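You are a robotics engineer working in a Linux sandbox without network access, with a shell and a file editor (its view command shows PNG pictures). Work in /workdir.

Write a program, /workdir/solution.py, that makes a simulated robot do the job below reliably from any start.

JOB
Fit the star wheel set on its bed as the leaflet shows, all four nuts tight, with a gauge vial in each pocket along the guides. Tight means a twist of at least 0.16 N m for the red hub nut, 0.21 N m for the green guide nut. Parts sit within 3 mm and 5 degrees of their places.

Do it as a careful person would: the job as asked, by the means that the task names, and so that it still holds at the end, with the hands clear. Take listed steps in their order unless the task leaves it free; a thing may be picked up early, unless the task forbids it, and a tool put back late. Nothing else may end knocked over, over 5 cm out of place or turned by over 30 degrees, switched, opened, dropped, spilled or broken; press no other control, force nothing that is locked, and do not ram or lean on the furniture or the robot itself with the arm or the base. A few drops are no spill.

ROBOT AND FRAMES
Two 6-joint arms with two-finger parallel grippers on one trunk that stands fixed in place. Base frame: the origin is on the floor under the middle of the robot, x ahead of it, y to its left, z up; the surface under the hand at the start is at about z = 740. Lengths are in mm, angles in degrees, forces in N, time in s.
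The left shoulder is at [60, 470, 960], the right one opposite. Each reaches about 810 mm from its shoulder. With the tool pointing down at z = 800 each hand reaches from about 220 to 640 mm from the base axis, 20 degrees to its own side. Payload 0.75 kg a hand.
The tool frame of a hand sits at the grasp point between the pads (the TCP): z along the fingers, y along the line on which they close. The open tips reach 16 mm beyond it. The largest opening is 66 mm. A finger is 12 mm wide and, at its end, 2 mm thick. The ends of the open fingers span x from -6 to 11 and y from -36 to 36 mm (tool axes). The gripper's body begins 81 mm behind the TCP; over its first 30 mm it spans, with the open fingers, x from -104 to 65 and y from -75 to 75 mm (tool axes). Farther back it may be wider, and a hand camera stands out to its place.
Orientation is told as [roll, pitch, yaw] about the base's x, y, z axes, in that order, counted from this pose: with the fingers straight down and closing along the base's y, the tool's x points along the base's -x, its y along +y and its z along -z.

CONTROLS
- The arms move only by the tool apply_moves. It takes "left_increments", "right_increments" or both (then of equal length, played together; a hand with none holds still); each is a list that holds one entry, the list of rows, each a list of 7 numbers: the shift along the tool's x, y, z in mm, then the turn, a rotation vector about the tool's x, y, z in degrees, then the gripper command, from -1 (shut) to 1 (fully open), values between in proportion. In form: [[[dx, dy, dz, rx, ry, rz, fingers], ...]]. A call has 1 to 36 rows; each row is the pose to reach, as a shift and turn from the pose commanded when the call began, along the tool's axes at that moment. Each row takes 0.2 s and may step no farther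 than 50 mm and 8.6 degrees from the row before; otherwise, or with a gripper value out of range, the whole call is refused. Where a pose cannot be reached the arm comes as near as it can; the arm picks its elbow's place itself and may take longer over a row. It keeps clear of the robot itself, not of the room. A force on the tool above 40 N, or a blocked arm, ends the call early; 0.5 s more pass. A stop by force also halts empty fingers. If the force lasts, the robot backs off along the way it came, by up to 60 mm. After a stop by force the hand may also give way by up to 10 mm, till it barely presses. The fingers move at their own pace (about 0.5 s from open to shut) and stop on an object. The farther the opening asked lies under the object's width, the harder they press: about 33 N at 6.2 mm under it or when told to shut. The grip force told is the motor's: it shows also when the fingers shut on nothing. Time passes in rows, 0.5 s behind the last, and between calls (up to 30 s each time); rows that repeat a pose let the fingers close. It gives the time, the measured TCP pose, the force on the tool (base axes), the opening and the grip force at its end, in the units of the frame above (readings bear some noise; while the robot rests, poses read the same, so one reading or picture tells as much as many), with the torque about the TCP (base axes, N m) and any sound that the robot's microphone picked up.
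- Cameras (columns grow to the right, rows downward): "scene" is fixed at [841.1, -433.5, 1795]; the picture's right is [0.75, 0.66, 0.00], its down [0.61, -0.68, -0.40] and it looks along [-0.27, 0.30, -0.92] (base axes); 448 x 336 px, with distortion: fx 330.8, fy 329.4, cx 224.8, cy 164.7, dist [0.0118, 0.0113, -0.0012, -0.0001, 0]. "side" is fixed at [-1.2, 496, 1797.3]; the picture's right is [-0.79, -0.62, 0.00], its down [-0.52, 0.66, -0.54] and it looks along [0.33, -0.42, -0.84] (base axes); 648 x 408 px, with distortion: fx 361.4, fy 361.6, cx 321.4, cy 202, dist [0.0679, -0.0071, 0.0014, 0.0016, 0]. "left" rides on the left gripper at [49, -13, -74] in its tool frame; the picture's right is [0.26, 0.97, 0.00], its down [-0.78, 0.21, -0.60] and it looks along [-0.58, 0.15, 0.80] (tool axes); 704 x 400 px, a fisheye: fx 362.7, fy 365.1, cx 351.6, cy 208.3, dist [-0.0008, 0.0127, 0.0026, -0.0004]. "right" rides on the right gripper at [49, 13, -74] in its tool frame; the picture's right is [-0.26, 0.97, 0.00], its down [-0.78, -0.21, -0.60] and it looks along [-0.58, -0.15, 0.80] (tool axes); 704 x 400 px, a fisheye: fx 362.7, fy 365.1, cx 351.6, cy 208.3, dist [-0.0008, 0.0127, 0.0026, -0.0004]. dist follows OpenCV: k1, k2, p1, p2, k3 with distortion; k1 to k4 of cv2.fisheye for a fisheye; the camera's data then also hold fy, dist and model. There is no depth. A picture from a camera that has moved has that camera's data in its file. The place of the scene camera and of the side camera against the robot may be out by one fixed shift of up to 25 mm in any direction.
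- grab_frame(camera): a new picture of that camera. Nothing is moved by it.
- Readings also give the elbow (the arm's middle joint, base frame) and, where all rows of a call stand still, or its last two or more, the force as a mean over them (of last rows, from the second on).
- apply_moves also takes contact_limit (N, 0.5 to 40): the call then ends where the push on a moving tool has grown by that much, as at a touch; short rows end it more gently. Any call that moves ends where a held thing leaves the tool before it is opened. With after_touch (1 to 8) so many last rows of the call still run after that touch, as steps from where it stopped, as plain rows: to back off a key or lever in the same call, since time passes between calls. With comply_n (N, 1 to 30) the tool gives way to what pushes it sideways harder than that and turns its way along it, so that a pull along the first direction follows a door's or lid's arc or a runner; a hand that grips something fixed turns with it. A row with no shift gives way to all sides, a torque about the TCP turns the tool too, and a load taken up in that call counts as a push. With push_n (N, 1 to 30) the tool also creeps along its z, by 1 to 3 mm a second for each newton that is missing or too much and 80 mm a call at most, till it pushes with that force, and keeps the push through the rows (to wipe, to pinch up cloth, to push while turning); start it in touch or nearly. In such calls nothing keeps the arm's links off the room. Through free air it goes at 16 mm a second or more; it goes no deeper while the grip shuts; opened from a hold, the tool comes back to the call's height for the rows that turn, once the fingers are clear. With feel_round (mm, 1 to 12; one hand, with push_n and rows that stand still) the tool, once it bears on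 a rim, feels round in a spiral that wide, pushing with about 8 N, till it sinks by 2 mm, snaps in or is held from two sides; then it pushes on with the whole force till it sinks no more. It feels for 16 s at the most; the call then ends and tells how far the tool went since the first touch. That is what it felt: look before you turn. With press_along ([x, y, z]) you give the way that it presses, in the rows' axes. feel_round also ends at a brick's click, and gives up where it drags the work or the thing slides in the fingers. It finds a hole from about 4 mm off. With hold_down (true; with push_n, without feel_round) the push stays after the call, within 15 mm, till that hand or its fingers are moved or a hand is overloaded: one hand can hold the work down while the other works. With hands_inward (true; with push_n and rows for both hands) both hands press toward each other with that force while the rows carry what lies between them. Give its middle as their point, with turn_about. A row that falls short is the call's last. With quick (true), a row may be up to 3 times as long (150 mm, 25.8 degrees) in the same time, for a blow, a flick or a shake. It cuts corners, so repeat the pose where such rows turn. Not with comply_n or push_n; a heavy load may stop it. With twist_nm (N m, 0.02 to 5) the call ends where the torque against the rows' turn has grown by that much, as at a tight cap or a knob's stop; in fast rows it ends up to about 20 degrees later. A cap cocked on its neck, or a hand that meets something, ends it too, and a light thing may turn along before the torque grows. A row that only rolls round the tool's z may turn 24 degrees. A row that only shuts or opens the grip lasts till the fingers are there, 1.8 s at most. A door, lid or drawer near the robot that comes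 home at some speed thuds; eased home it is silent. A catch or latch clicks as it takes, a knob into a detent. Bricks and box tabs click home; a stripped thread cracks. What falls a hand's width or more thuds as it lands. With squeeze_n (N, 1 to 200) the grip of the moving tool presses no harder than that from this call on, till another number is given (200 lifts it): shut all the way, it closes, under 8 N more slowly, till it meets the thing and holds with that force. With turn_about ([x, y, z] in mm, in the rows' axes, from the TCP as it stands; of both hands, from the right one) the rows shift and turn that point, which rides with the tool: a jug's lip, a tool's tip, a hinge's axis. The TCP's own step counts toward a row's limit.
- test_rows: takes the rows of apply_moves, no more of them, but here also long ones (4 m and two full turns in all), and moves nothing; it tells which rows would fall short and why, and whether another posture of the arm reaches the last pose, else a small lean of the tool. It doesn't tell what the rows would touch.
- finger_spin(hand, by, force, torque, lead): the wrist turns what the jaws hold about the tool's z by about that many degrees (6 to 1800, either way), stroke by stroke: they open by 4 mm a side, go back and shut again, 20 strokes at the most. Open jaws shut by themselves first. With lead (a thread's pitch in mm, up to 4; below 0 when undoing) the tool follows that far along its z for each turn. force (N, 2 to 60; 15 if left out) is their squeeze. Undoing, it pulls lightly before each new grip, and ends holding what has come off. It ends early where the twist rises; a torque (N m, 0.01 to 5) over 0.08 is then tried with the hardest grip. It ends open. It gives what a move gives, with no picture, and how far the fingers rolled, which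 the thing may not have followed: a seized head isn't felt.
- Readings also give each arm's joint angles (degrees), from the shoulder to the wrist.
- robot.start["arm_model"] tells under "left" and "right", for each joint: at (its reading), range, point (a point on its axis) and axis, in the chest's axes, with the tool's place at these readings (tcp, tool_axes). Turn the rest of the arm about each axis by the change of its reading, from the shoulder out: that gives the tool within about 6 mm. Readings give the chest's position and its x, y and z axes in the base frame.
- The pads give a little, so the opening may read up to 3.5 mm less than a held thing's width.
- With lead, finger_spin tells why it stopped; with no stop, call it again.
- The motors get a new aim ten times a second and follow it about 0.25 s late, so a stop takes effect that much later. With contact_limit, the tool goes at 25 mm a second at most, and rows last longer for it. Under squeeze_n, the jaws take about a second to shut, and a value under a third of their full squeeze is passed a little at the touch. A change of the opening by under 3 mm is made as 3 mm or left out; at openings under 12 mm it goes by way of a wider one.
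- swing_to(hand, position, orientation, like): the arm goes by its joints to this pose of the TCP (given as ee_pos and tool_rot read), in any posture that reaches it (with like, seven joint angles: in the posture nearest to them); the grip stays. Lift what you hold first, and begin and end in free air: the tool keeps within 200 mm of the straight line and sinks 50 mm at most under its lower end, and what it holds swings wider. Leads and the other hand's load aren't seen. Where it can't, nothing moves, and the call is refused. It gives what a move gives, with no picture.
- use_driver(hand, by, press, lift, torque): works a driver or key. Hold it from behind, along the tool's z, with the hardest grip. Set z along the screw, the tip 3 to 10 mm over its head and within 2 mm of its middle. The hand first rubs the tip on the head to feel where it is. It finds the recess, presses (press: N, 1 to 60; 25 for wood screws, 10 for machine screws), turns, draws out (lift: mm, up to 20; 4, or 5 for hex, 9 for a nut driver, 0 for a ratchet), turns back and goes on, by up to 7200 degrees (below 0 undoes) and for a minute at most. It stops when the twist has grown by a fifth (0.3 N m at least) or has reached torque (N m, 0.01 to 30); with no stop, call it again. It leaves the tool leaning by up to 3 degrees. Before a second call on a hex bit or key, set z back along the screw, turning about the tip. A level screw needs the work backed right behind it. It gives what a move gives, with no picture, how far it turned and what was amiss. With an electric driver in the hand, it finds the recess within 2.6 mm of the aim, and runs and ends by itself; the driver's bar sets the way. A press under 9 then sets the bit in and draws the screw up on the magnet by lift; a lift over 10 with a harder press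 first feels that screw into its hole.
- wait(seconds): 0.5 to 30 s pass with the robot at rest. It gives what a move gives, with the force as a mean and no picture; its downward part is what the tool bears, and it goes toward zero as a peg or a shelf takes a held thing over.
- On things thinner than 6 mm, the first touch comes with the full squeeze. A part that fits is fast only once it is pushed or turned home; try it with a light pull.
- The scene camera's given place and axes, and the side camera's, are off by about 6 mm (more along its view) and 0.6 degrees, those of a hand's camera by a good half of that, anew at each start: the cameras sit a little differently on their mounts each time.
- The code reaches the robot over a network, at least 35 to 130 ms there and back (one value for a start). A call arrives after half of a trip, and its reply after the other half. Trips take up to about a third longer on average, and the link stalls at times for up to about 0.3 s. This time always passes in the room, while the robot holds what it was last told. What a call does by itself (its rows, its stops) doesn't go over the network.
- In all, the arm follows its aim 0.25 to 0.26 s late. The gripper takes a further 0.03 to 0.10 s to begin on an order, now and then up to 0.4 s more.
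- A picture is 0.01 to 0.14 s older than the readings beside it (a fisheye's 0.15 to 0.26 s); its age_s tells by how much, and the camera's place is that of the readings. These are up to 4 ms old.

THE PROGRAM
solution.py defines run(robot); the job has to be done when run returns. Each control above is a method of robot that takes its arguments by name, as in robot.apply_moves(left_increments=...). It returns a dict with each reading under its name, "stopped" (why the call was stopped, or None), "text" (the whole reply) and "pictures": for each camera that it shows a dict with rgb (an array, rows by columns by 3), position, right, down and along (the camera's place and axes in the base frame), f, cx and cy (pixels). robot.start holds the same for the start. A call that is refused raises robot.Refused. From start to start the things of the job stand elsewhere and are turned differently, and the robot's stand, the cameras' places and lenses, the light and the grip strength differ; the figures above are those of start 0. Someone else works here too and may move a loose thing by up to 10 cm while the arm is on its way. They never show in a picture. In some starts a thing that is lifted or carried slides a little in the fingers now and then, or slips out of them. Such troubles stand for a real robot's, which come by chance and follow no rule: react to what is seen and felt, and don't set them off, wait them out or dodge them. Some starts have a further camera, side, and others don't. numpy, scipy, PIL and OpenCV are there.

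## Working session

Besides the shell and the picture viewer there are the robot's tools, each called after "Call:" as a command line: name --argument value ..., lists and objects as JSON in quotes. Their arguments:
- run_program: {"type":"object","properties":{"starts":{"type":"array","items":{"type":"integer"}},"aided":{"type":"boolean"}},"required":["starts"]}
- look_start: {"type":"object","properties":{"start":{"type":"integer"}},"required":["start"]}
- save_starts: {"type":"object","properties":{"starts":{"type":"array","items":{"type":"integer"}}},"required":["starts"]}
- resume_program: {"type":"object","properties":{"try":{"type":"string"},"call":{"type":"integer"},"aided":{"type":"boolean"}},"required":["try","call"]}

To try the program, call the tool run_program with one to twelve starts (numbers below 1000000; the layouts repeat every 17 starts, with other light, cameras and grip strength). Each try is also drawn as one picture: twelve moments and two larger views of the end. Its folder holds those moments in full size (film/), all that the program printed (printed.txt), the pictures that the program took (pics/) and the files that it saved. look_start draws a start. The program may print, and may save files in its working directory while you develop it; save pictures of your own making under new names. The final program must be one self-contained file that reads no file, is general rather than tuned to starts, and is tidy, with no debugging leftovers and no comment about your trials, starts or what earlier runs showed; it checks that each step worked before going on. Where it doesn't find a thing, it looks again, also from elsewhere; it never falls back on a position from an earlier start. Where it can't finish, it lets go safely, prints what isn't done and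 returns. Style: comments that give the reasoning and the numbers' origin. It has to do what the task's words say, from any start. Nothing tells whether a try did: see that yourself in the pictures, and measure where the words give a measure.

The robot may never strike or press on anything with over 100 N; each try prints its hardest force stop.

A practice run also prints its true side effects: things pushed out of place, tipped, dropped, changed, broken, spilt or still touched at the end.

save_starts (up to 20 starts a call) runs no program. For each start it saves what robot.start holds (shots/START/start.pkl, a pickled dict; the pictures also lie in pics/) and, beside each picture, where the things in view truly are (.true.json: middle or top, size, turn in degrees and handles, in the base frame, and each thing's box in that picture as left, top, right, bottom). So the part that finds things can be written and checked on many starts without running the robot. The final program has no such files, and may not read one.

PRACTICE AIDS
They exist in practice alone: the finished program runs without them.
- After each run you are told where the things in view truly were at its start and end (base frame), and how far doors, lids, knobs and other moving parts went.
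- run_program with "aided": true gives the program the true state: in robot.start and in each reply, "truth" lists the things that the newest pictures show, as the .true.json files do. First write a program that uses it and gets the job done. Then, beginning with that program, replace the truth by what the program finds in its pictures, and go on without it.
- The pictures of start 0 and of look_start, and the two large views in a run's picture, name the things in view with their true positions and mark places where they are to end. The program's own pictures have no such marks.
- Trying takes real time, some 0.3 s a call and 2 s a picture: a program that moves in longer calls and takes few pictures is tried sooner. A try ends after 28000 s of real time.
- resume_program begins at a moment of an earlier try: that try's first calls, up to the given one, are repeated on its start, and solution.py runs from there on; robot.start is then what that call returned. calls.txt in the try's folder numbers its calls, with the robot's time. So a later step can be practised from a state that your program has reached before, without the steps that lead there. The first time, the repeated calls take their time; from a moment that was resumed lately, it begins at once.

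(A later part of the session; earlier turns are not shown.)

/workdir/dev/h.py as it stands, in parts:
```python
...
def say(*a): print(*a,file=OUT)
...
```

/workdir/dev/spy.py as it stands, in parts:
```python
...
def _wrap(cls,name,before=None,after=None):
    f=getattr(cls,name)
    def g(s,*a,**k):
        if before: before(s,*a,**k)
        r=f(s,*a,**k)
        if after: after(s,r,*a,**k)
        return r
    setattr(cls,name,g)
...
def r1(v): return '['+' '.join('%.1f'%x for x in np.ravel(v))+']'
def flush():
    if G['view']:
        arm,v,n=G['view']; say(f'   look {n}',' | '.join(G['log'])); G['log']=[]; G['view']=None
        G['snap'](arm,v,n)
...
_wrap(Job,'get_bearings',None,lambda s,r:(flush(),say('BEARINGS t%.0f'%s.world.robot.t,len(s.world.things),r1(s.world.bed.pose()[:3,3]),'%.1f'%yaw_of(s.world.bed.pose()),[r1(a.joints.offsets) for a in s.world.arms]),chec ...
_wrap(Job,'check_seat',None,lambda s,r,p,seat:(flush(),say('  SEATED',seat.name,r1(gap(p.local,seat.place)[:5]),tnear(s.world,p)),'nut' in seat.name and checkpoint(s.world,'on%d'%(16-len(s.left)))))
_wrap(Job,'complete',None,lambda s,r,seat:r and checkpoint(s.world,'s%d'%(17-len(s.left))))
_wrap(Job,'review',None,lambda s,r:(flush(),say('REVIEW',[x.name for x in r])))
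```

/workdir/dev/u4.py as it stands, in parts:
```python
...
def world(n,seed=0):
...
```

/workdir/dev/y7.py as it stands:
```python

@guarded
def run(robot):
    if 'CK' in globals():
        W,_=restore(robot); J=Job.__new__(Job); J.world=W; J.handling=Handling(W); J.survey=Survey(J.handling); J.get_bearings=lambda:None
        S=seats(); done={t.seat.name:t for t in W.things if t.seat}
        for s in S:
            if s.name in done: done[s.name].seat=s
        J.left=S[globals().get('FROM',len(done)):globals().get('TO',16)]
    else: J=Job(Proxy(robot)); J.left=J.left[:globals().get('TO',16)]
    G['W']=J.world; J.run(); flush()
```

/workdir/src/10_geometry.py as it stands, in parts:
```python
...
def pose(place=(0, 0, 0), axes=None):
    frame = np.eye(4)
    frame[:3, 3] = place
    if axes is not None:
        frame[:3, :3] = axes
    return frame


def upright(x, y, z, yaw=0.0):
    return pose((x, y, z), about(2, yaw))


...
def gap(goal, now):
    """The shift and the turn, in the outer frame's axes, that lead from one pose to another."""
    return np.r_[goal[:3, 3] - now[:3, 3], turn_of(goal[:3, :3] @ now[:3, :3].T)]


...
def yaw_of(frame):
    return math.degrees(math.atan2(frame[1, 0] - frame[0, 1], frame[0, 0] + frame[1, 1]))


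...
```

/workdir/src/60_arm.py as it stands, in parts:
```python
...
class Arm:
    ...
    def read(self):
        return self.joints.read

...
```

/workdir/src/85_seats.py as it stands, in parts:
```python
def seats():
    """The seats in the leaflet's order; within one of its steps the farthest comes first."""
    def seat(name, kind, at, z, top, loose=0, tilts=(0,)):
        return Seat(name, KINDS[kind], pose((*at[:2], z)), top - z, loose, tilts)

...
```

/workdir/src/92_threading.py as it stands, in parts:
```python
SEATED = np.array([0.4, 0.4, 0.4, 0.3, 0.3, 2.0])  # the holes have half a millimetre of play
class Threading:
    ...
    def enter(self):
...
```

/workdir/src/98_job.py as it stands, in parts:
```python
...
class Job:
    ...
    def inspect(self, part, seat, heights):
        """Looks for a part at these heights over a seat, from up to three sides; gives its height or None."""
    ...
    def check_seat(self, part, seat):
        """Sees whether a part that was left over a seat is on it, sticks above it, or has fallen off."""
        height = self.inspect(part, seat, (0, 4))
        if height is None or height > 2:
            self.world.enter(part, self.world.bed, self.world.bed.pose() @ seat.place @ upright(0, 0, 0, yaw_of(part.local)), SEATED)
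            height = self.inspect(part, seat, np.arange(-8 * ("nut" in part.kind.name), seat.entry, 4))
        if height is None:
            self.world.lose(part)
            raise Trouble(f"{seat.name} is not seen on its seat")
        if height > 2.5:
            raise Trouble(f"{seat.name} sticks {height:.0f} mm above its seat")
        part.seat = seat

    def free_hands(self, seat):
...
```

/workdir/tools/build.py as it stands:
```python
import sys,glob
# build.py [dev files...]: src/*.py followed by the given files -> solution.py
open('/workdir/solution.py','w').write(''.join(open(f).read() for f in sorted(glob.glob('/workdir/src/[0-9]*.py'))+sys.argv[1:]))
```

```bash
cd /workdir; grep -v "^     n\|^       >" runs/038_start7/out.txt | sed 's/ \[[-0-9. ]*\] |/ |/g' | cut -c1-260 | head -70
```

```text
   look 4 fingers 0.97 n225 x1 | fingers 0.98 n211 x3 | bed 0.30 n869 x6 | bed 0.27 n741 x4 | bed 0.41 n753 x2 | bed 0.71 n746 x3 | bed 0.40 n608 x6 | bed 0.33 n728 x13 [37.6 11.4 -1.9 -4.8 -2.1 -1.3]
   look 7 bed 0.74 n805 x0 [-0.4 -0.8 0.3 -0.0 -0.0 0.0]
   look 10 bed 0.73 n939 x4 [-1.7 -1.6 1.1 0.2 -0.0 -0.1]
   look 13 bed 0.70 n994 x2 [-0.1 -0.5 0.9 0.1 0.1 0.0]
   look 16 bed 0.73 n828 x1 [0.3 -0.5 0.0 -0.0 -0.1 0.1]
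   look 19 bed 0.74 n958 x1 [-0.1 0.5 0.2 0.1 -0.0 -0.0]
   look 23 bed 0.73 n852 x4 [3.5 7.3 8.7 1.0 -2.5 -0.5]
   look 26 bed 0.73 n1001 x3 [-0.2 -2.0 1.1 -0.1 -0.2 -0.3]
   look 29 bed 0.78 n861 x1 [0.4 -0.4 0.7 0.1 -0.2 0.0]
   look 32 bed 0.67 n1002 x1 [-0.2 0.2 0.0 0.1 0.1 0.1]
   look 35 bed 0.70 n982 x6 [1.5 -2.2 0.4 -0.2 -0.2 -0.3]
   look 38 bed 0.71 n776 x0 | NEW wheel [713.2 -199.4] 98 [715.0, -194.0, 751.0] | NEW vial [423.6 -15.5] -0 [426.0, -14.0, 771.0] | NEW vial [449.5 42.4] -0 [451.0, 43.0, 771.0] | NEW vial [549.3 -269.8] -0 [553.0, -265.0, 771.0] | NEW red nut [518.2 -175.5] 
   look 41 bed 0.73 n788 x0 | vial 0.80 n132 x0 | redN 0.94 n90 x0 | redN 0.93 n90 x5 | redN 0.93 n90 x5 | vial 0.73 n112 x0 | vial 0.81 n125 x0 | NEW vial [457.4 118.7] -0 [457.0, 119.0, 771.0] | NEW spacer [493.1 -425.9] 0 [498.0, -422.0, 746.0] | NEW spacer
   look 44 bed 0.88 n197 x0 | collar 0.85 n167 x1 | greenN 0.78 n119 x1 | greenN 0.79 n115 x3 | greenN 0.72 n115 x3 | greenN 0.80 n117 x1 | greenN 0.82 n116 x2 | greenN 0.72 n113 x3 | vial 0.74 n98 x0 | NEW green nut [393.1 246.7] 2 [392.0, 247.0, 753.0]
   look 47 bed 0.78 n196 x0 | collar 0.84 n133 x0 [0.4 0.5 -0.1 0.0 -0.0 0.0]
   look 50 bed 0.74 n596 x0 | spacer 0.89 n43 x0 [0.9 0.5 0.1 -0.0 -0.0 0.0]
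   look 53 bed none | spacer 0.87 n70 x0 | spacer 0.89 n68 x0 | NEW wheel [645.7 -387.9] 86 [649.0, -383.0, 751.0]
   look 56 bed 0.70 n96 x0 | spacer 0.81 n89 x0 | spacer 0.84 n86 x0 | wheel 0.79 n577 x1 | wheel 0.74 n571 x1 | redN 0.93 n88 x1 | redN 0.90 n88 x4 | redN 0.89 n87 x4 [0.2 1.1 0.2 0.0 0.0 16.8]
   look 59 bed 0.67 n312 x0 | wheel 0.76 n743 x2 | wheel 0.71 n729 x2 | spacer 0.87 n66 x0 [-0.4 1.0 0.1 0.0 0.0 0.0]
   look 63 bed 0.71 n806 x0 | vial 0.79 n148 x1 | vial 0.76 n146 x1 | vial 0.80 n84 x1 [-0.1 -1.2 0.1 0.0 -0.0 0.0]
   look 66 bed 0.76 n637 x0 | greenN 0.81 n150 x1 | greenN 0.80 n150 x8 | greenN 0.81 n151 x2 | vial 0.75 n134 x0 | vial 0.68 n127 x0 | collar 0.82 n143 x1 | vial 0.72 n124 x0 | NEW guide [568.7 345.1] -172 [526.0, 341.0, 745.0]
   look 69 bed 0.76 n266 x0 | collar 0.81 n163 x0 | greenN 0.81 n137 x0 | greenN 0.78 n138 x3 | greenN 0.79 n141 x3 | vial 0.83 n70 x0 | vial 0.77 n124 x0 [0.5 -0.0 -0.1 -0.0 -0.0 -0.0]
   look 72 bed 0.79 n124 x0 | greenN 0.84 n145 x2 | greenN 0.65 n154 x6 | greenN 0.85 n145 x2 | collar 0.80 n130 x0 | greenN 0.79 n127 x0 | greenN 0.75 n126 x2 | greenN 0.73 n125 x2 [0.3 -0.8 0.2 0.0 0.0 12.3]
   look 75 bed 0.70 n641 x1 | greenN 0.84 n132 x0 | greenN 0.83 n133 x3 | greenN 0.83 n133 x4 | greenN 0.74 n58 x0 | greenN 0.71 n61 x2 | greenN 0.73 n60 x4 | greenN 0.78 n119 x0 | greenN 0.74 n117 x2 | greenN 0.71 n110 x1 | vial 0.76 n110 x0 [-0.1 -0.9 -0.1 -
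   look 78 bed none | greenN 0.81 n113 x0 | greenN 0.70 n118 x3 | greenN 0.80 n115 x3 | greenN 0.77 n122 x0 | greenN 0.71 n121 x2 | greenN 0.66 n117 x2 [0.2 0.8 -0.1 0.0 0.0 10.3]
   look 81 bed 0.69 n131 x0 | guide 0.84 n441 x1 | vial 0.74 n126 x0 | NEW guide [681.3 291.6] -8 [723.0, 291.0, 745.0]
BEARINGS t121 17 [612.8 26.7 752.2] -0.5 ['[-1.0 0.0 -0.3 1.7 -1.2 0.5]', '[-0.6 -0.3 -0.4 0.7 3.0 0.1]']
checkpoint s0 82
   look 85 bed 0.81 n372 x0 | collar 0.81 n202 x0 | greenN 0.83 n181 x0 | greenN 0.83 n182 x4 | greenN 0.83 n183 x5 | vial 0.73 n148 x0 | vial 0.78 n150 x0 [0.6 0.9 0.0 -0.0 -0.0 -0.0]
TAKE n85 t127 collar cost 1.2 p0.4 l (336,-1) L44 a84 h0 t0 c0.8 q[61, 59, 44, 76] -> l (613,27) L44 a-1 h0 t0 c0.1 q[64, 51, -3, 23]
   look 90 collar 0.72 n265 x1 [1.3 1.0 -0.2 0.1 -0.2 -0.0]
   look 93 collar 0.72 n290 x6 [-0.6 -0.2 1.3 -0.1 0.1 -0.0]
   look 104 collar* 0.74 n286 x1 [-0.4 0.2 0.6 -0.1 0.2 -0.0]
  hold err [0.5 -0.2 -1.3] [0.1 -0.7 0.2] w 40.3 truth ([338.0, -1.0, 853.0], [846.0, 859.0], 160.0, 0)
THREAD n104 t147 the collar entry 72.0 l (613,27) L45 a-0 h0 t0 c0.1 q[63, 52, -3, 21]
   look 109 bed 0.66 n741 x1 | collar* 0.72 n288 x0 [-0.2 0.0 -0.1 0.1 0.2 -0.0]
   look 112 bed 0.71 n869 x2 | collar* 0.71 n287 x0 [-0.0 0.0 0.0 -0.0 0.0 -0.0]
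   look 115 bed 0.74 n803 x1 | collar* 0.67 n287 x0 [0.1 0.0 -0.0 0.0 -0.1 -0.0]
   look 118 bed 0.72 n756 x1 | collar* 0.73 n268 x0 [-0.1 0.0 -0.0 0.0 0.1 -0.0]
   look 121 bed 0.71 n743 x1 | collar* 0.71 n230 x0 [0.0 -0.0 -0.0 -0.0 0.0 -0.0]
   look 124 bed 0.65 n638 x1 | collar* 0.67 n229 x0 [-0.1 0.0 -0.0 0.0 0.2 -0.0]
   look 127 bed 0.62 n580 x1 | collar* 0.70 n231 x0 [-0.1 0.0 0.0 0.0 -0.0 -0.0]
  LET GO
   look 133 bed 0.68 n934 x1 | collar 0.70 n140 x2 | collar 0.72 n196 x11 [-0.3 -0.0 -4.9 -0.0 -0.1 -0.0]
  SEATED the collar [-0.2 0.2 -0.8 -0.1 -0.1] ([613.0, 30.0, 758.0], [752.0, 764.0], 97.0, 0)
checkpoint s15 134
   look 137 bed 0.70 n609 x1 | guide 0.86 n566 x1 [1.0 0.4 -0.5 -0.0 -0.0 0.5]
TAKE n137 t185 guide cost 3.5 p2.9 l (682,292) L38 a-21 h0 t0 c0.6 q[61, 56, -31, 33] -> l (613,27) L38 a9 h0 t0 c0.0 q[61, 52, 12, 32]
   look 142 guide 0.82 n674 x1 [-0.8 -0.3 0.4 0.2 0.1 0.1]
   look 145 guide 0.78 n659 x3 [-0.6 0.4 0.5 0.1 0.1 0.0]
   look 156 guide* 0.69 n567 x5 [-3.4 1.4 0.1 0.7 0.4 -2.8]
  hold err [-0.3 0.1 -1.6] [-0.8 -0.4 2.6] w 26.3 truth ([719.0, 289.0, 848.0], [841.0, 855.0], -99.0, 1)
THREAD n156 t206 the lower guide entry 48.0 l (613,27) L38 a12 h0 t0 c0.0 q[61, 52, 15, 32]
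   look 161 bed 0.70 n606 x1 | guide* 0.68 n575 x0 [-0.5 0.1 -0.2 0.2 0.4 -0.2]
   look 164 bed 0.70 n676 x3 | guide* 0.69 n576 x0 [-0.1 0.0 -0.0 0.0 0.0 -0.0]
   look 168 bed 0.72 n694 x1 | collar 0.96 n26 x0 | guide* 0.66 n546 x29 | guide* 0.66 n547 x2 | guide* 0.66 n545 x4 | guide* 0.66 n547 x2 | guide* 0.23 n657 x7 | guide* 0.66 n547 x6 | guide* 0.24 n523 x14 | guide* 0.42 n483 x36 [-1.3 -0.1 8.8 3.7 19.8 5.0]
   look 171 bed 0.71 n699 x0 | collar 0.87 n36 x0 | guide* 0.67 n536 x0 [-0.0 -0.0 -0.1 0.2 0.2 -0.0]
   look 174 bed 0.65 n662 x1 | collar 0.75 n122 x2 | guide* 0.67 n497 x1 [-0.2 0.1 0.1 -0.1 -0.2 -0.1]
   look 177 bed 0.63 n549 x4 | collar 0.70 n211 x1 | guide* 0.62 n427 x2 [-0.4 0.2 -0.1 0.2 0.3 -0.3]
   look 180 bed 0.61 n497 x2 | collar 0.69 n224 x3 | guide* 0.63 n425 x1 [-0.3 0.1 0.2 0.1 0.2 -0.2]
  LET GO
   look 186 bed 0.64 n703 x1 | collar 0.68 n190 x1 | guide 0.82 n657 x1 | guide 0.82 n659 x7 [-0.1 -0.5 -3.7 0.0 0.2 0.2]
  SEATED the lower guide [-0.1 -0.4 0.4 0.0 0.2] ([656.0, 30.0, 769.0], [764.0, 774.0], -90.0, 0)
checkpoint s16 187
   look 190 bed 0.63 n626 x0 | collar 0.72 n98 x1 | guide 0.84 n553 x1
REVIEW []
```

```bash
cd /workdir && python - <<'E'
def sub(f,a,b,n=1):
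    s=open(f).read(); assert s.count(a)>=1,(f,a); open(f,'w').write(s.replace(a,b) if n==0 else s.replace(a,b,n))
f='src/98_job.py'
sub(f,'''        height = self.inspect(part, seat, (0, 4))
        if height is None or height > 2:
            self.world.enter(part, self.world.bed, self.world.bed.pose() @ seat.place @ upright(0, 0, 0, yaw_of(part.local)), SEATED)
''','''        def set_on_seat():
            self.world.enter(part, bed, bed.pose() @ seat.place @ upright(0, 0, 0, yaw_of(part.local)), SEATED)

        bed = self.world.bed
        height = self.inspect(part, seat, (0, 4))
        if height is None or height > 2:
            set_on_seat()
''')
sub(f,'''        part.seat = seat
''','''        if height > -2.5:  # only a nut that is partly run down lies lower
            set_on_seat()
        part.seat = seat
''')
sub('dev/spy.py',"'s%d'%(17-len(s.left))","'s%d'%(1+[x.name for x in seats()].index(seat.name))")
sub('dev/spy.py',"'on%d'%(16-len(s.left))","'on%d'%[x.name for x in seats()].index(seat.name)")
sub('dev/spy.py',"_wrap(Job,'check_seat',None,lambda s,r,p,seat:(flush(),say('  SEATED',seat.name,r1(gap(p.local,seat.place)[:5]),","_wrap(Job,'inspect',None,lambda s,r,p,seat,h:(flush(),say('  INSPECT',r1(gap(p.local,seat.place)[:5]))))\n_wrap(Job,'check_seat',None,lambda s,r,p,seat:(flush(),say('  SEATED t%.0f'%s.world.robot.t,seat.name,")
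E
python tools/build.py dev/h.py dev/spy.py dev/y7.py
```

```text
(no output)
```

Call:
run_program --starts '[4,7,34,37,44,45,48,50]' --aided true

```text
start 4: the program ran to its end; ended at 1464 s after 995 calls; force stops 0; side effects: none; picture: runs/039_start4/film.png
truly, at the start (base frame, mm): shaft collar middle [458.0, 223.0, 746.0], turned 94.0 degrees; star wheel middle [701.0, -238.0, 751.0], turned -97.0 degrees; curved guide middle [519.0, 360.0, 745.0], turned -9.0 degrees; star wheel middle [584.0, -287.0, 751.0], turned -133.0 degrees; curved guide middle [713.0, 311.0, 745.0], turned -93.0 degrees; post spacer middle [447.0, -41.0, 746.0], turned 74.0 degrees; post spacer middle [392.0, -329.0, 746.0], turned 3.0 degrees; post spacer middle [455.0, -324.0, 746.0], turned 127.0 degrees; gauge vial middle [611.0, 198.0, 771.0], turned 125.0 degrees; gauge vial middle [392.0, -190.0, 771.0], turned -29.0 degrees; gauge vial middle [506.0, -145.0, 771.0], turned -77.0 degrees; gauge vial middle [478.0, -90.0, 771.0], turned 117.0 degrees; red hub nut middle [358.0, 28.0, 753.0], turned -173.0 degrees; green guide nut middle [542.0, 227.0, 753.0], turned 21.0 degrees; green guide nut middle [334.0, 94.0, 753.0], turned 26.0 degrees; green guide nut middle [333.0, 293.0, 753.0], turned -80.0 degrees
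truly, at the end (base frame, mm): 
n325 the middle spacer does not go on
n445 the middle spacer does not go on
n512 the middle spacer has shifted in the fingers
n645 the middle spacer does not go on
n755 the middle spacer does not go on
n862 the middle spacer does not go on
n984 the middle spacer does not go on
not done: the middle spacer, the left spacer, the right spacer, the upper guide, the upper wheel, the middle green nut, the left green nut, the right green nut, the red nut, the vial at 22.5 degrees, the vial at -22.5 degrees, the vial at 67.5 degrees, the vial at -67.5 degrees

start 7: the program ran to its end; ended at 1355 s after 894 calls; force stops 1, the hardest at 40 N; side effects: none; picture: runs/039_start7/film.png
truly, at the start (base frame, mm): shaft collar middle [338.0, 1.0, 746.0], turned 160.0 degrees; star wheel middle [715.0, -194.0, 751.0], turned -81.0 degrees; curved guide middle [526.0, 341.0, 745.0], turned 99.0 degrees; star wheel middle [649.0, -383.0, 751.0], turned -4.0 degrees; curved guide middle [723.0, 291.0, 745.0], turned -97.0 degrees; post spacer middle [498.0, -422.0, 746.0], turned 154.0 degrees; post spacer middle [615.0, -116.0, 746.0], turned 81.0 degrees; post spacer middle [478.0, -348.0, 746.0], turned 173.0 degrees; gauge vial middle [451.0, 43.0, 771.0], turned 79.0 degrees; gauge vial middle [426.0, -14.0, 771.0], turned 176.0 degrees; gauge vial middle [457.0, 119.0, 771.0], turned -49.0 degrees; gauge vial middle [553.0, -265.0, 771.0], turned -168.0 degrees; red hub nut middle [521.0, -172.0, 753.0], turned -59.0 degrees; green guide nut middle [382.0, 103.0, 753.0], turned 92.0 degrees; green guide nut middle [291.0, 157.0, 753.0], turned 118.0 degrees; green guide nut middle [392.0, 247.0, 753.0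], turned 95.0 degrees
truly, at the end (base frame, mm): shaft collar middle [613.0, 30.0, 758.0], turned 97.0 degrees; star wheel middle [715.0, -194.0, 751.0], turned -81.0 degrees; curved guide middle [526.0, 341.0, 745.0], turned 99.0 degrees; star wheel middle [614.0, 30.0, 775.0], turned 0.0 degrees; curved guide middle [657.0, 30.0, 769.0], turned -90.0 degrees; post spacer middle [355.0, 9.0, 746.0], turned -177.0 degrees; post spacer middle [615.0, -116.0, 746.0], turned 81.0 degrees; post spacer middle [478.0, -348.0, 746.0], turned 173.0 degrees; gauge vial middle [451.0, 43.0, 771.0], turned 79.0 degrees; gauge vial middle [426.0, -14.0, 771.0], turned 176.0 degrees; gauge vial middle [457.0, 119.0, 771.0], turned -49.0 degrees; gauge vial middle [553.0, -265.0, 771.0], turned -168.0 degrees; red hub nut middle [521.0, -172.0, 753.0], turned -59.0 degrees; green guide nut middle [382.0, 103.0, 753.0], turned 92.0 degrees; green guide nut middle [291.0, 157.0, 753.0], turned 118.0 degrees; green guide nut middle [392.0, 247.0, 753.0], turned 95.0 degrees
n360 the middle spacer does not go on
n469 the middle spacer does not go on
n583 the middle spacer does not go on
n684 the middle spacer does not go on
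n713 the left arm was stopped: stopped in row 20 (left hand): the force on the tool passed its limit at 40 N (the readings are from after the stop); the commanded pose is now the measured one
n774 the middle spacer has shifted in the fingers
n881 the middle spacer does not go on
not done: the middle spacer, the left spacer, the right spacer, the upper guide, the upper wheel, the middle green nut, the left green nut, the right green nut, the red nut, the vial at 22.5 degrees, the vial at -22.5 degrees, the vial at 67.5 degrees, the vial at -67.5 degrees

start 34: the program ran to its end; ended at 3968 s after 2484 calls; force stops 1, the hardest at 44 N; side effects: none; picture: runs/039_start34/film.png
truly, at the start (base frame, mm): shaft collar middle [287.0, -154.0, 746.0], turned 94.0 degrees; star wheel middle [683.0, -195.0, 751.0], turned -70.0 degrees; curved guide middle [414.0, 450.0, 745.0], turned -73.0 degrees; star wheel middle [649.0, -406.0, 751.0], turned 135.0 degrees; curved guide middle [684.0, 322.0, 745.0], turned -122.0 degrees; post spacer middle [333.0, -308.0, 746.0], turned -112.0 degrees; post spacer middle [429.0, -203.0, 746.0], turned -170.0 degrees; post spacer middle [556.0, -228.0, 746.0], turned -33.0 degrees; gauge vial middle [427.0, 144.0, 771.0], turned 156.0 degrees; gauge vial middle [460.0, 27.0, 771.0], turned 142.0 degrees; gauge vial middle [404.0, -92.0, 771.0], turned -32.0 degrees; gauge vial middle [460.0, -133.0, 771.0], turned 108.0 degrees; red hub nut middle [516.0, -287.0, 753.0], turned -178.0 degrees; green guide nut middle [465.0, 196.0, 753.0], turned -85.0 degrees; green guide nut middle [503.0, 301.0, 753.0], turned 154.0 degrees; green guide nut middle [407.0, 260.0, 753.0], turned 110.0 degrees
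truly, at the end (base frame, mm): shaft collar middle [613.0, 30.0, 758.0], turned 119.0 degrees; star wheel middle [614.0, 30.0, 797.0], turned -89.0 degrees; curved guide middle [655.0, 30.0, 769.0], turned -90.0 degrees; star wheel middle [614.0, 30.0, 775.0], turned 180.0 degrees; curved guide middle [656.0, 30.0, 791.0], turned -90.0 degrees; post spacer middle [614.0, -57.0, 780.0], turned -3.0 degrees; post spacer middle [614.0, 118.0, 780.0], turned -109.0 degrees; post spacer middle [701.0, 30.0, 780.0], turned 74.0 degrees; gauge vial middle [667.0, 7.0, 783.0], turned -171.0 degrees; gauge vial middle [637.0, 83.0, 783.0], turned -165.0 degrees; gauge vial middle [636.0, -23.0, 783.0], turned 19.0 degrees; gauge vial middle [668.0, 51.0, 783.0], turned 98.0 degrees; red hub nut middle [614.0, 30.0, 821.0], turned -147.0 degrees; green guide nut middle [614.0, 117.0, 809.0], turned -111.0 degrees; green guide nut middle [702.0, 30.0, 809.0], turned 134.0 degrees; green guide nut middle [614.0, -58.0, 809.0], turned 114.0 degrees
n133 the guide is not where it was
n372 the middle spacer does not go on
n474 the middle spacer has come off again
n601 the middle spacer does not go on
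n707 the middle spacer does not go on
n765 the left arm was stopped: stopped in row 6 (left hand): the force on the tool passed its limit at 44 N (the readings are from after the stop); the commanded pose is now the measured one
n928 no hand gets a guide there
n1361 the left arm cannot go there: it found no way there; nothing moved
n1744 the vial at -22.5 degrees has shifted in the fingers
n1796 the vial at -22.5 degrees has shifted in the fingers
n1839 the vial at -22.5 degrees has shifted in the fingers
n1886 the vial at -22.5 degrees has shifted in the fingers
n1978 the vial at 67.5 degrees has shifted in the fingers
n2026 the vial at 67.5 degrees has shifted in the fingers
n2076 the vial at 67.5 degrees has shifted in the fingers
n2154 the vial at 67.5 degrees has shifted in the fingers
n2202 the vial at 67.5 degrees has shifted in the fingers
n2254 the vial at 67.5 degrees has shifted in the fingers
n2348 the vial at -67.5 degrees has shifted in the fingers
n2397 the vial at -67.5 degrees has shifted in the fingers
the middle spacer was fitted, but is not seen at the last look
the collar was fitted, but is not seen at the last look

start 37: the program ran to its end; ended at 550 s after 407 calls; force stops 0; side effects: none; picture: runs/039_start37/film.png
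truly, at the start (base frame, mm): shaft collar middle [350.0, -188.0, 746.0], turned -24.0 degrees; star wheel middle [615.0, -187.0, 751.0], turned -76.0 degrees; curved guide middle [490.0, 297.0, 745.0], turned -86.0 degrees; star wheel middle [674.0, -350.0, 751.0], turned 1.0 degrees; curved guide middle [667.0, 314.0, 745.0], turned -92.0 degrees; post spacer middle [292.0, -312.0, 746.0], turned -12.0 degrees; post spacer middle [429.0, -412.0, 746.0], turned -59.0 degrees; post spacer middle [322.0, -269.0, 746.0], turned 36.0 degrees; gauge vial middle [365.0, 157.0, 771.0], turned 9.0 degrees; gauge vial middle [410.0, 104.0, 771.0], turned 149.0 degrees; gauge vial middle [394.0, -10.0, 771.0], turned -22.0 degrees; gauge vial middle [445.0, -95.0, 771.0], turned -76.0 degrees; red hub nut middle [389.0, -110.0, 753.0], turned 179.0 degrees; green guide nut middle [349.0, 236.0, 753.0], turned -129.0 degrees; green guide nut middle [302.0, 83.0, 753.0], turned -86.0 degrees; green guide nut middle [411.0, 448.0, 753.0], turned -67.0 degrees
truly, at the end (base frame, mm): shaft collar middle [564.0, 30.0, 758.0], turned 6.0 degrees; star wheel middle [564.0, 30.0, 775.0], turned -91.0 degrees; curved guide middle [490.0, 297.0, 745.0], turned -86.0 degrees; star wheel middle [674.0, -350.0, 751.0], turned 1.0 degrees; curved guide middle [606.0, 29.0, 769.0], turned -90.0 degrees; post spacer middle [292.0, -312.0, 746.0], turned -12.0 degrees; post spacer middle [651.0, 30.0, 780.0], turned -38.0 degrees; post spacer middle [564.0, 118.0, 780.0], turned 83.0 degrees; gauge vial middle [365.0, 157.0, 771.0], turned 9.0 degrees; gauge vial middle [410.0, 104.0, 771.0], turned 149.0 degrees; gauge vial middle [394.0, -10.0, 771.0], turned -22.0 degrees;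 gauge vial middle [445.0, -95.0, 771.0], turned -76.0 degrees; red hub nut middle [389.0, -110.0, 753.0], turned 179.0 degrees; green guide nut middle [349.0, 236.0, 753.0], turned -129.0 degrees; green guide nut middle [302.0, 83.0, 753.0], turned -86.0 degrees; green guide nut middle [411.0, 448.0, 753.0], turned -67.0 degrees
n311 the right arm was stopped: stopped in row 4 (right hand): the held thing left the tool; the commanded pose is now the measured one
n393 a place is too far for the right arm
n395 a place is too far for the right arm
n397 a place is too far for the right arm
n399 a place is too far for the right arm
n401 a place is too far for the right arm
n403 a place is too far for the right arm
n405 a place is too far for the right arm
not done: the right spacer, the upper guide, the upper wheel, the middle green nut, the left green nut, the right green nut, the red nut, the vial at 22.5 degrees, the vial at -22.5 degrees, the vial at 67.5 degrees, the vial at -67.5 degrees

start 44: the program ran to its end; ended at 2475 s after 1964 calls; force stops 0; side effects: none; picture: runs/039_start44/film.png
truly, at the start (base frame, mm): shaft collar middle [484.0, -145.0, 746.0], turned -6.0 degrees; star wheel middle [650.0, -207.0, 751.0], turned -84.0 degrees; curved guide middle [582.0, 288.0, 745.0], turned -92.0 degrees; star wheel middle [406.0, -378.0, 751.0], turned 158.0 degrees; curved guide middle [713.0, 285.0, 745.0], turned -87.0 degrees; post spacer middle [496.0, -266.0, 746.0], turned -164.0 degrees; post spacer middle [383.0, -209.0, 746.0], turned 123.0 degrees; post spacer middle [536.0, -169.0, 746.0], turned 171.0 degrees; gauge vial middle [579.0, 507.0, 771.0], turned -30.0 degrees; gauge vial middle [386.0, 63.0, 771.0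], turned -42.0 degrees; gauge vial middle [420.0, -44.0, 771.0], turned -151.0 degrees; gauge vial middle [341.0, -74.0, 771.0], turned 58.0 degrees; red hub nut middle [415.0, -145.0, 753.0], turned 130.0 degrees; green guide nut middle [483.0, 252.0, 753.0], turned -129.0 degrees; green guide nut middle [423.0, 294.0, 753.0], turned 108.0 degrees; green guide nut middle [477.0, 114.0, 753.0], turned -109.0 degrees
truly, at the end (base frame, mm): shaft collar middle [614.0, 29.0, 758.0], turned -84.0 degrees; star wheel middle [614.0, 30.0, 797.0], turned -90.0 degrees; curved guide middle [656.0, 30.0, 791.0], turned -90.0 degrees; star wheel middle [614.0, 30.0, 775.0], turned 90.0 degrees; curved guide middle [656.0, 30.0, 769.0], turned -90.0 degrees; post spacer middle [701.0, 30.0, 780.0], turned -68.0 degrees; post spacer middle [614.0, -57.0, 780.0], turned 106.0 degrees; post spacer middle [614.0, 118.0, 780.0], turned -161.0 degrees; gauge vial middle [579.0, 507.0, 771.0], turned -30.0 degrees; gauge vial middle [386.0, 63.0, 771.0], turned -42.0 degrees; gauge vial middle [420.0, -44.0, 771.0], turned -151.0 degrees; gauge vial middle [341.0, -74.0, 771.0], turned 58.0 degrees; red hub nut middle [415.0, -145.0, 753.0], turned 130.0 degrees; green guide nut middle [599.0, 338.0, 753.0], turned -49.0 degrees; green guide nut middle [614.0, 118.0, 809.0], turned 65.0 degrees; green guide nut middle [702.0, 30.0, 809.0], turned -102.0 degrees
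n748 the green nut is not seen on its stud
n770 the left green nut is not seen on its seat
n934 the left green nut sticks 3 mm above its seat
n942 the left green nut sticks 3 mm above its seat
n1212 no green nut is found
n1337 no green nut is found
n1462 no green nut is found
n1587 no green nut is found
n1712 no green nut is found
n1837 no green nut is found
n1962 no green nut is found
not done: the right green nut, the red nut, the vial at 22.5 degrees, the vial at -22.5 degrees, the vial at 67.5 degrees, the vial at -67.5 degrees

start 45: the program ran to its end; ended at 2747 s after 1711 calls; force stops 0; side effects: none; picture: runs/039_start45/film.png
truly, at the start (base frame, mm): shaft collar middle [420.0, -106.0, 746.0], turned 73.0 degrees; star wheel middle [701.0, -231.0, 751.0], turned -97.0 degrees; curved guide middle [586.0, 295.0, 745.0], turned -90.0 degrees; star wheel middle [635.0, -395.0, 751.0], turned -172.0 degrees; curved guide middle [723.0, 306.0, 745.0], turned -90.0 degrees; post spacer middle [576.0, -146.0, 746.0], turned -24.0 degrees; post spacer middle [497.0, -26.0, 746.0], turned 79.0 degrees; post spacer middle [280.0, -77.0, 746.0], turned 173.0 degrees; gauge vial middle [485.0, 217.0, 771.0], turned 168.0 degrees; gauge vial middle [553.0, -202.0, 771.0], turned 164.0 degrees; gauge vial middle [417.0, 161.0, 771.0], turned -100.0 degrees; gauge vial middle [485.0, 153.0, 771.0], turned -63.0 degrees; red hub nut middle [468.0, 66.0, 753.0], turned -58.0 degrees; green guide nut middle [377.0, 398.0, 753.0], turned 70.0 degrees; green guide nut middle [403.0, -49.0, 753.0], turned -161.0 degrees; green guide nut middle [490.0, 376.0, 753.0], turned -69.0 degrees
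truly, at the end (base frame, mm): shaft collar middle [614.0, 29.0, 758.0], turned 94.0 degrees; star wheel middle [614.0, 30.0, 775.0], turned -90.0 degrees; curved guide middle [656.0, 30.0, 791.0], turned -90.0 degrees; star wheel middle [614.0, 30.0, 797.0], turned -90.0 degrees; curved guide middle [656.0, 29.0, 769.0], turned -90.0 degrees; post spacer middle [613.0, -58.0, 780.0], turned 11.0 degrees; post spacer middle [614.0, 117.0, 780.0], turned 97.0 degrees; post spacer middle [702.0, 30.0, 780.0], turned -138.0 degrees; gauge vial middle [669.0, 9.0, 783.0], turned -133.0 degrees; gauge vial middle [553.0, -202.0, 771.0], turned 164.0 degrees; gauge vial middle [668.0, 53.0, 783.0], turned -99.0 degrees; gauge vial middle [490.0, 152.0, 771.0], turned -57.0 degrees; red hub nut middle [614.0, 30.0, 821.0], turned -39.0 degrees; green guide nut middle [614.0, -58.0, 809.0], turned 108.0 degrees; green guide nut middle [702.0, 30.0, 809.0], turned -165.0 degrees; green guide nut middle [614.0, 117.0, 809.0], turned -113.0 degrees
n1184 the vial at -22.5 degrees has shifted in the fingers
n1228 the vial at -22.5 degrees has shifted in the fingers
n1278 the vial at -22.5 degrees has shifted in the fingers
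n1324 the vial at -22.5 degrees has shifted in the fingers
n1409 the vial at 67.5 degrees has shifted in the fingers
n1453 the vial at 67.5 degrees has shifted in the fingers
n1497 the vial at 67.5 degrees has shifted in the fingers
n1542 the vial at 67.5 degrees has shifted in the fingers
n1590 the vial at 67.5 degrees has shifted in the fingers
n1645 the vial at 67.5 degrees has shifted in the fingers
n1698 the vial at 67.5 degrees has shifted in the fingers
not done: the vial at 67.5 degrees, the vial at -67.5 degrees

start 48: the program ran to its end; ended at 2509 s after 1465 calls; force stops 0; side effects: none; picture: runs/039_start48/film.png
truly, at the start (base frame, mm): shaft collar middle [455.0, -159.0, 746.0], turned -68.0 degrees; star wheel middle [736.0, -281.0, 751.0], turned -104.0 degrees; curved guide middle [536.0, 295.0, 745.0], turned -90.0 degrees; star wheel middle [534.0, -321.0, 751.0], turned -110.0 degrees; curved guide middle [671.0, 307.0, 745.0], turned -95.0 degrees; post spacer middle [415.0, -217.0, 746.0], turned 85.0 degrees; post spacer middle [545.0, -185.0, 746.0], turned -115.0 degrees; post spacer middle [423.0, -99.0, 746.0], turned -26.0 degrees; gauge vial middle [341.0, 6.0, 771.0], turned 77.0 degrees; gauge vial middle [376.0, 154.0, 771.0], turned 94.0 degrees; gauge vial middle [372.0, 255.0, 771.0], turned 153.0 degrees; gauge vial middle [429.0, 174.0, 771.0], turned -93.0 degrees; red hub nut middle [347.0, -231.0, 753.0], turned -121.0 degrees; green guide nut middle [288.0, 295.0, 753.0], turned 53.0 degrees; green guide nut middle [350.0, 349.0, 753.0], turned -161.0 degrees; green guide nut middle [439.0, 65.0, 753.0], turned 94.0 degrees
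truly, at the end (base frame, mm): shaft collar middle [564.0, 30.0, 758.0], turned -170.0 degrees; star wheel middle [564.0, 30.0, 775.0], turned -90.0 degrees; curved guide middle [606.0, 29.0, 769.0], turned -90.0 degrees; star wheel middle [564.0, 30.0, 797.0], turned 179.0 degrees; curved guide middle [606.0, 30.0, 791.0], turned -90.0 degrees; post spacer middle [564.0, 117.0, 780.0], turned 135.0 degrees; post spacer middle [564.0, -57.0, 780.0], turned -103.0 degrees; post spacer middle [652.0, 30.0, 780.0], turned -32.0 degrees; gauge vial middle [618.0, 51.0, 783.0], turned 60.0 degrees; gauge vial middle [618.0, 7.0, 783.0], turned 78.0 degrees; gauge vial middle [585.0, -22.0, 783.0], turned 32.0 degrees; gauge vial middle [586.0, 83.0, 783.0], turned -92.0 degrees; red hub nut middle [564.0, 30.0, 821.0], turned 165.0 degrees; green guide nut middle [652.0, 30.0, 809.0], turned -53.0 degrees; green guide nut middle [564.0, -58.0, 809.0], turned -131.0 degrees; green guide nut middle [564.0, 117.0, 809.0], turned 67.0 degrees
n146 the guide is not where it was
n1275 the vial at 67.5 degrees has shifted in the fingers
n1312 the vial at 67.5 degrees has shifted in the fingers
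the middle spacer was fitted, but is not seen at the last look
the collar was fitted, but is not seen at the last look

start 50: the program ran to its end; ended at 1335 s after 1000 calls; force stops 0; side effects: none; picture: runs/039_start50/film.png
truly, at the start (base frame, mm): shaft collar middle [339.0, -182.0, 746.0], turned -82.0 degrees; star wheel middle [676.0, -228.0, 751.0], turned -93.0 degrees; curved guide middle [574.0, 282.0, 745.0], turned -90.0 degrees; star wheel middle [637.0, -354.0, 751.0], turned -127.0 degrees; curved guide middle [717.0, 300.0, 745.0], turned -97.0 degrees; post spacer middle [492.0, -345.0, 746.0], turned -68.0 degrees; post spacer middle [508.0, -222.0, 746.0], turned -54.0 degrees; post spacer middle [436.0, -402.0, 746.0], turned -18.0 degrees; gauge vial middle [470.0, -90.0, 771.0], turned -156.0 degrees; gauge vial middle [474.0, 52.0, 771.0], turned 46.0 degrees; gauge vial middle [483.0, 170.0, 771.0], turned 167.0 degrees; gauge vial middle [395.0, 52.0, 771.0], turned 83.0 degrees; red hub nut middle [488.0, -155.0, 753.0], turned -64.0 degrees; green guide nut middle [486.0, 254.0, 753.0], turned -92.0 degrees; green guide nut middle [424.0, 353.0, 753.0], turned 56.0 degrees; green guide nut middle [372.0, 133.0, 753.0], turned 67.0 degrees
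truly, at the end (base frame, mm): shaft collar middle [614.0, 30.0, 758.0], turned -58.0 degrees; star wheel middle [614.0, 30.0, 797.0], turned -90.0 degrees; curved guide middle [656.0, 29.0, 791.0], turned -90.0 degrees; star wheel middle [614.0, 30.0, 775.0], turned -90.0 degrees; curved guide middle [656.0, 30.0, 769.0], turned -90.0 degrees; post spacer middle [614.0, -57.0, 780.0], turned 32.0 degrees; post spacer middle [702.0, 30.0, 780.0], turned -34.0 degrees; post spacer middle [614.0, 117.0, 780.0], turned 47.0 degrees; gauge vial middle [470.0, -90.0, 771.0], turned -156.0 degrees; gauge vial middle [474.0, 52.0, 771.0], turned 46.0 degrees; gauge vial middle [483.0, 170.0, 771.0], turned 167.0 degrees; gauge vial middle [395.0, 52.0, 771.0], turned 83.0 degrees; red hub nut middle [488.0, -155.0, 753.0], turned -64.0 degrees; green guide nut middle [702.0, 30.0, 809.0], turned -106.0 degrees; green guide nut middle [424.0, 353.0, 753.0], turned 56.0 degrees; green guide nut middle [614.0, 118.0, 816.0], turned 45.0 degrees
n314 the spacer is not where it was
n743 the left green nut sticks 3 mm above its seat
n751 the left green nut sticks 3 mm above its seat
n787 the left green nut sticks 3 mm above its seat
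n795 the left green nut sticks 3 mm above its seat
n830 the left green nut sticks 3 mm above its seat
n838 the left green nut sticks 3 mm above its seat
n871 the left green nut sticks 3 mm above its seat
n879 the left green nut sticks 3 mm above its seat
n911 the left green nut sticks 3 mm above its seat
n919 the left green nut sticks 3 mm above its seat
n952 the left green nut sticks 3 mm above its seat
n960 the left green nut sticks 3 mm above its seat
n997 the left green nut sticks 3 mm above its seat
not done: the left green nut, the right green nut, the red nut, the vial at 22.5 degrees, the vial at -22.5 degrees, the vial at 67.5 degrees, the vial at -67.5 degrees
```

```bash
cd /workdir; grep "TIGHTENED\|REVIEW\|Error" runs/039_*/out.txt | sed 's/runs.039_//; s/.out.txt//' | cut -c1-150
```

```text
start34:  TIGHTENED t1816 green nut short of stop -11
start34:  TIGHTENED t2131 green nut short of stop -19
start34:  TIGHTENED t2484 green nut short of stop -26
start34:  TIGHTENED t2817 red nut short of stop 0
start34:REVIEW ['the middle spacer', 'the collar']
start44:  TIGHTENED t999 green nut short of stop -8
start44:  TIGHTENED t1582 green nut short of stop -19
start45:  TIGHTENED t902 green nut short of stop -11
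start45:  TIGHTENED t1208 green nut short of stop -20
start45:  TIGHTENED t1548 green nut short of stop -26
start45:  TIGHTENED t1877 red nut short of stop 0
start48:  TIGHTENED t1034 green nut short of stop -17
start48:  TIGHTENED t1354 green nut short of stop -18
start48:  TIGHTENED t1691 green nut short of stop -26
start48:  TIGHTENED t2089 red nut short of stop 0
start48:REVIEW ['the middle spacer', 'the collar']
start50:  TIGHTENED t1012 green nut short of stop -6
```

```bash
cd /workdir; wc -l src/* dev/h.py dev/spy.py dev/y7.py; ls runs | tail -20; cat tools/build.py tools/l.sh tools/o.sh
```

```text
    14 src/00_head.py
   101 src/10_geometry.py
   109 src/20_shapes.py
   193 src/30_vision.py
    82 src/40_parts.py
    66 src/45_kinematics.py
    88 src/50_belief.py
   242 src/60_arm.py
   119 src/70_world.py
    78 src/75_room.py
   186 src/80_plans.py
    18 src/85_seats.py
   145 src/90_handling.py
   159 src/91_survey.py
   113 src/92_threading.py
   195 src/94_tightening.py
   162 src/98_job.py
    58 dev/h.py
   108 dev/spy.py
    11 dev/y7.py
  2247 total
035_start4
036_start0
036_start3
036_start4
036_start7
037_start100
037_start12
037_start2
037_start5
037_start8
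037_start9
038_start7
039_start34
039_start37
039_start4
039_start44
039_start45
039_start48
039_start50
039_start7
import sys,glob
# build.py [dev files...]: src/*.py followed by the given files -> solution.py
open('/workdir/solution.py','w').write(''.join(open(f).read() for f in sorted(glob.glob('/workdir/src/[0-9]*.py'))+sys.argv[1:]))
# l.sh run start pattern [looks]: the THREAD blocks that match
awk -v pat="$3" '/^THREAD|^TAKE|^PUT|^TIGHT/{p=($0~pat)} p{print}' runs/$1_start$2/out.txt | grep -v "checkpoint" | { if [ -z "$4" ]; then grep -v "^   look"; else cat; fi; } | sed 's/ w [0-9.]*$//; s/tilt //; s/ q1 / /; s/^ *//; s/rel //; s/-0\.0 /0 /g; s/ 0\.0/ 0/g' | cut -c1-${5:-170}
# o.sh run start from [to] : compact log from the first line matching 'from'
awk -v a="$3" -v b="${4:-ZZZZ}" 'p&&$0~b{exit} $0~a{p=1} /^Traceback/{exit} p{print}' runs/$1_start$2/out.txt | grep -v checkpoint | sed 's/ w [0-9.]*$//; s/tilt //; s/ q1 / /; s/^ *//; s/rel //; s/-0\.0 /0 /g; s/ 0\.0/ 0/g; s/\[0\.0/[0/g; s/-0\.0\]/0]/g'
```

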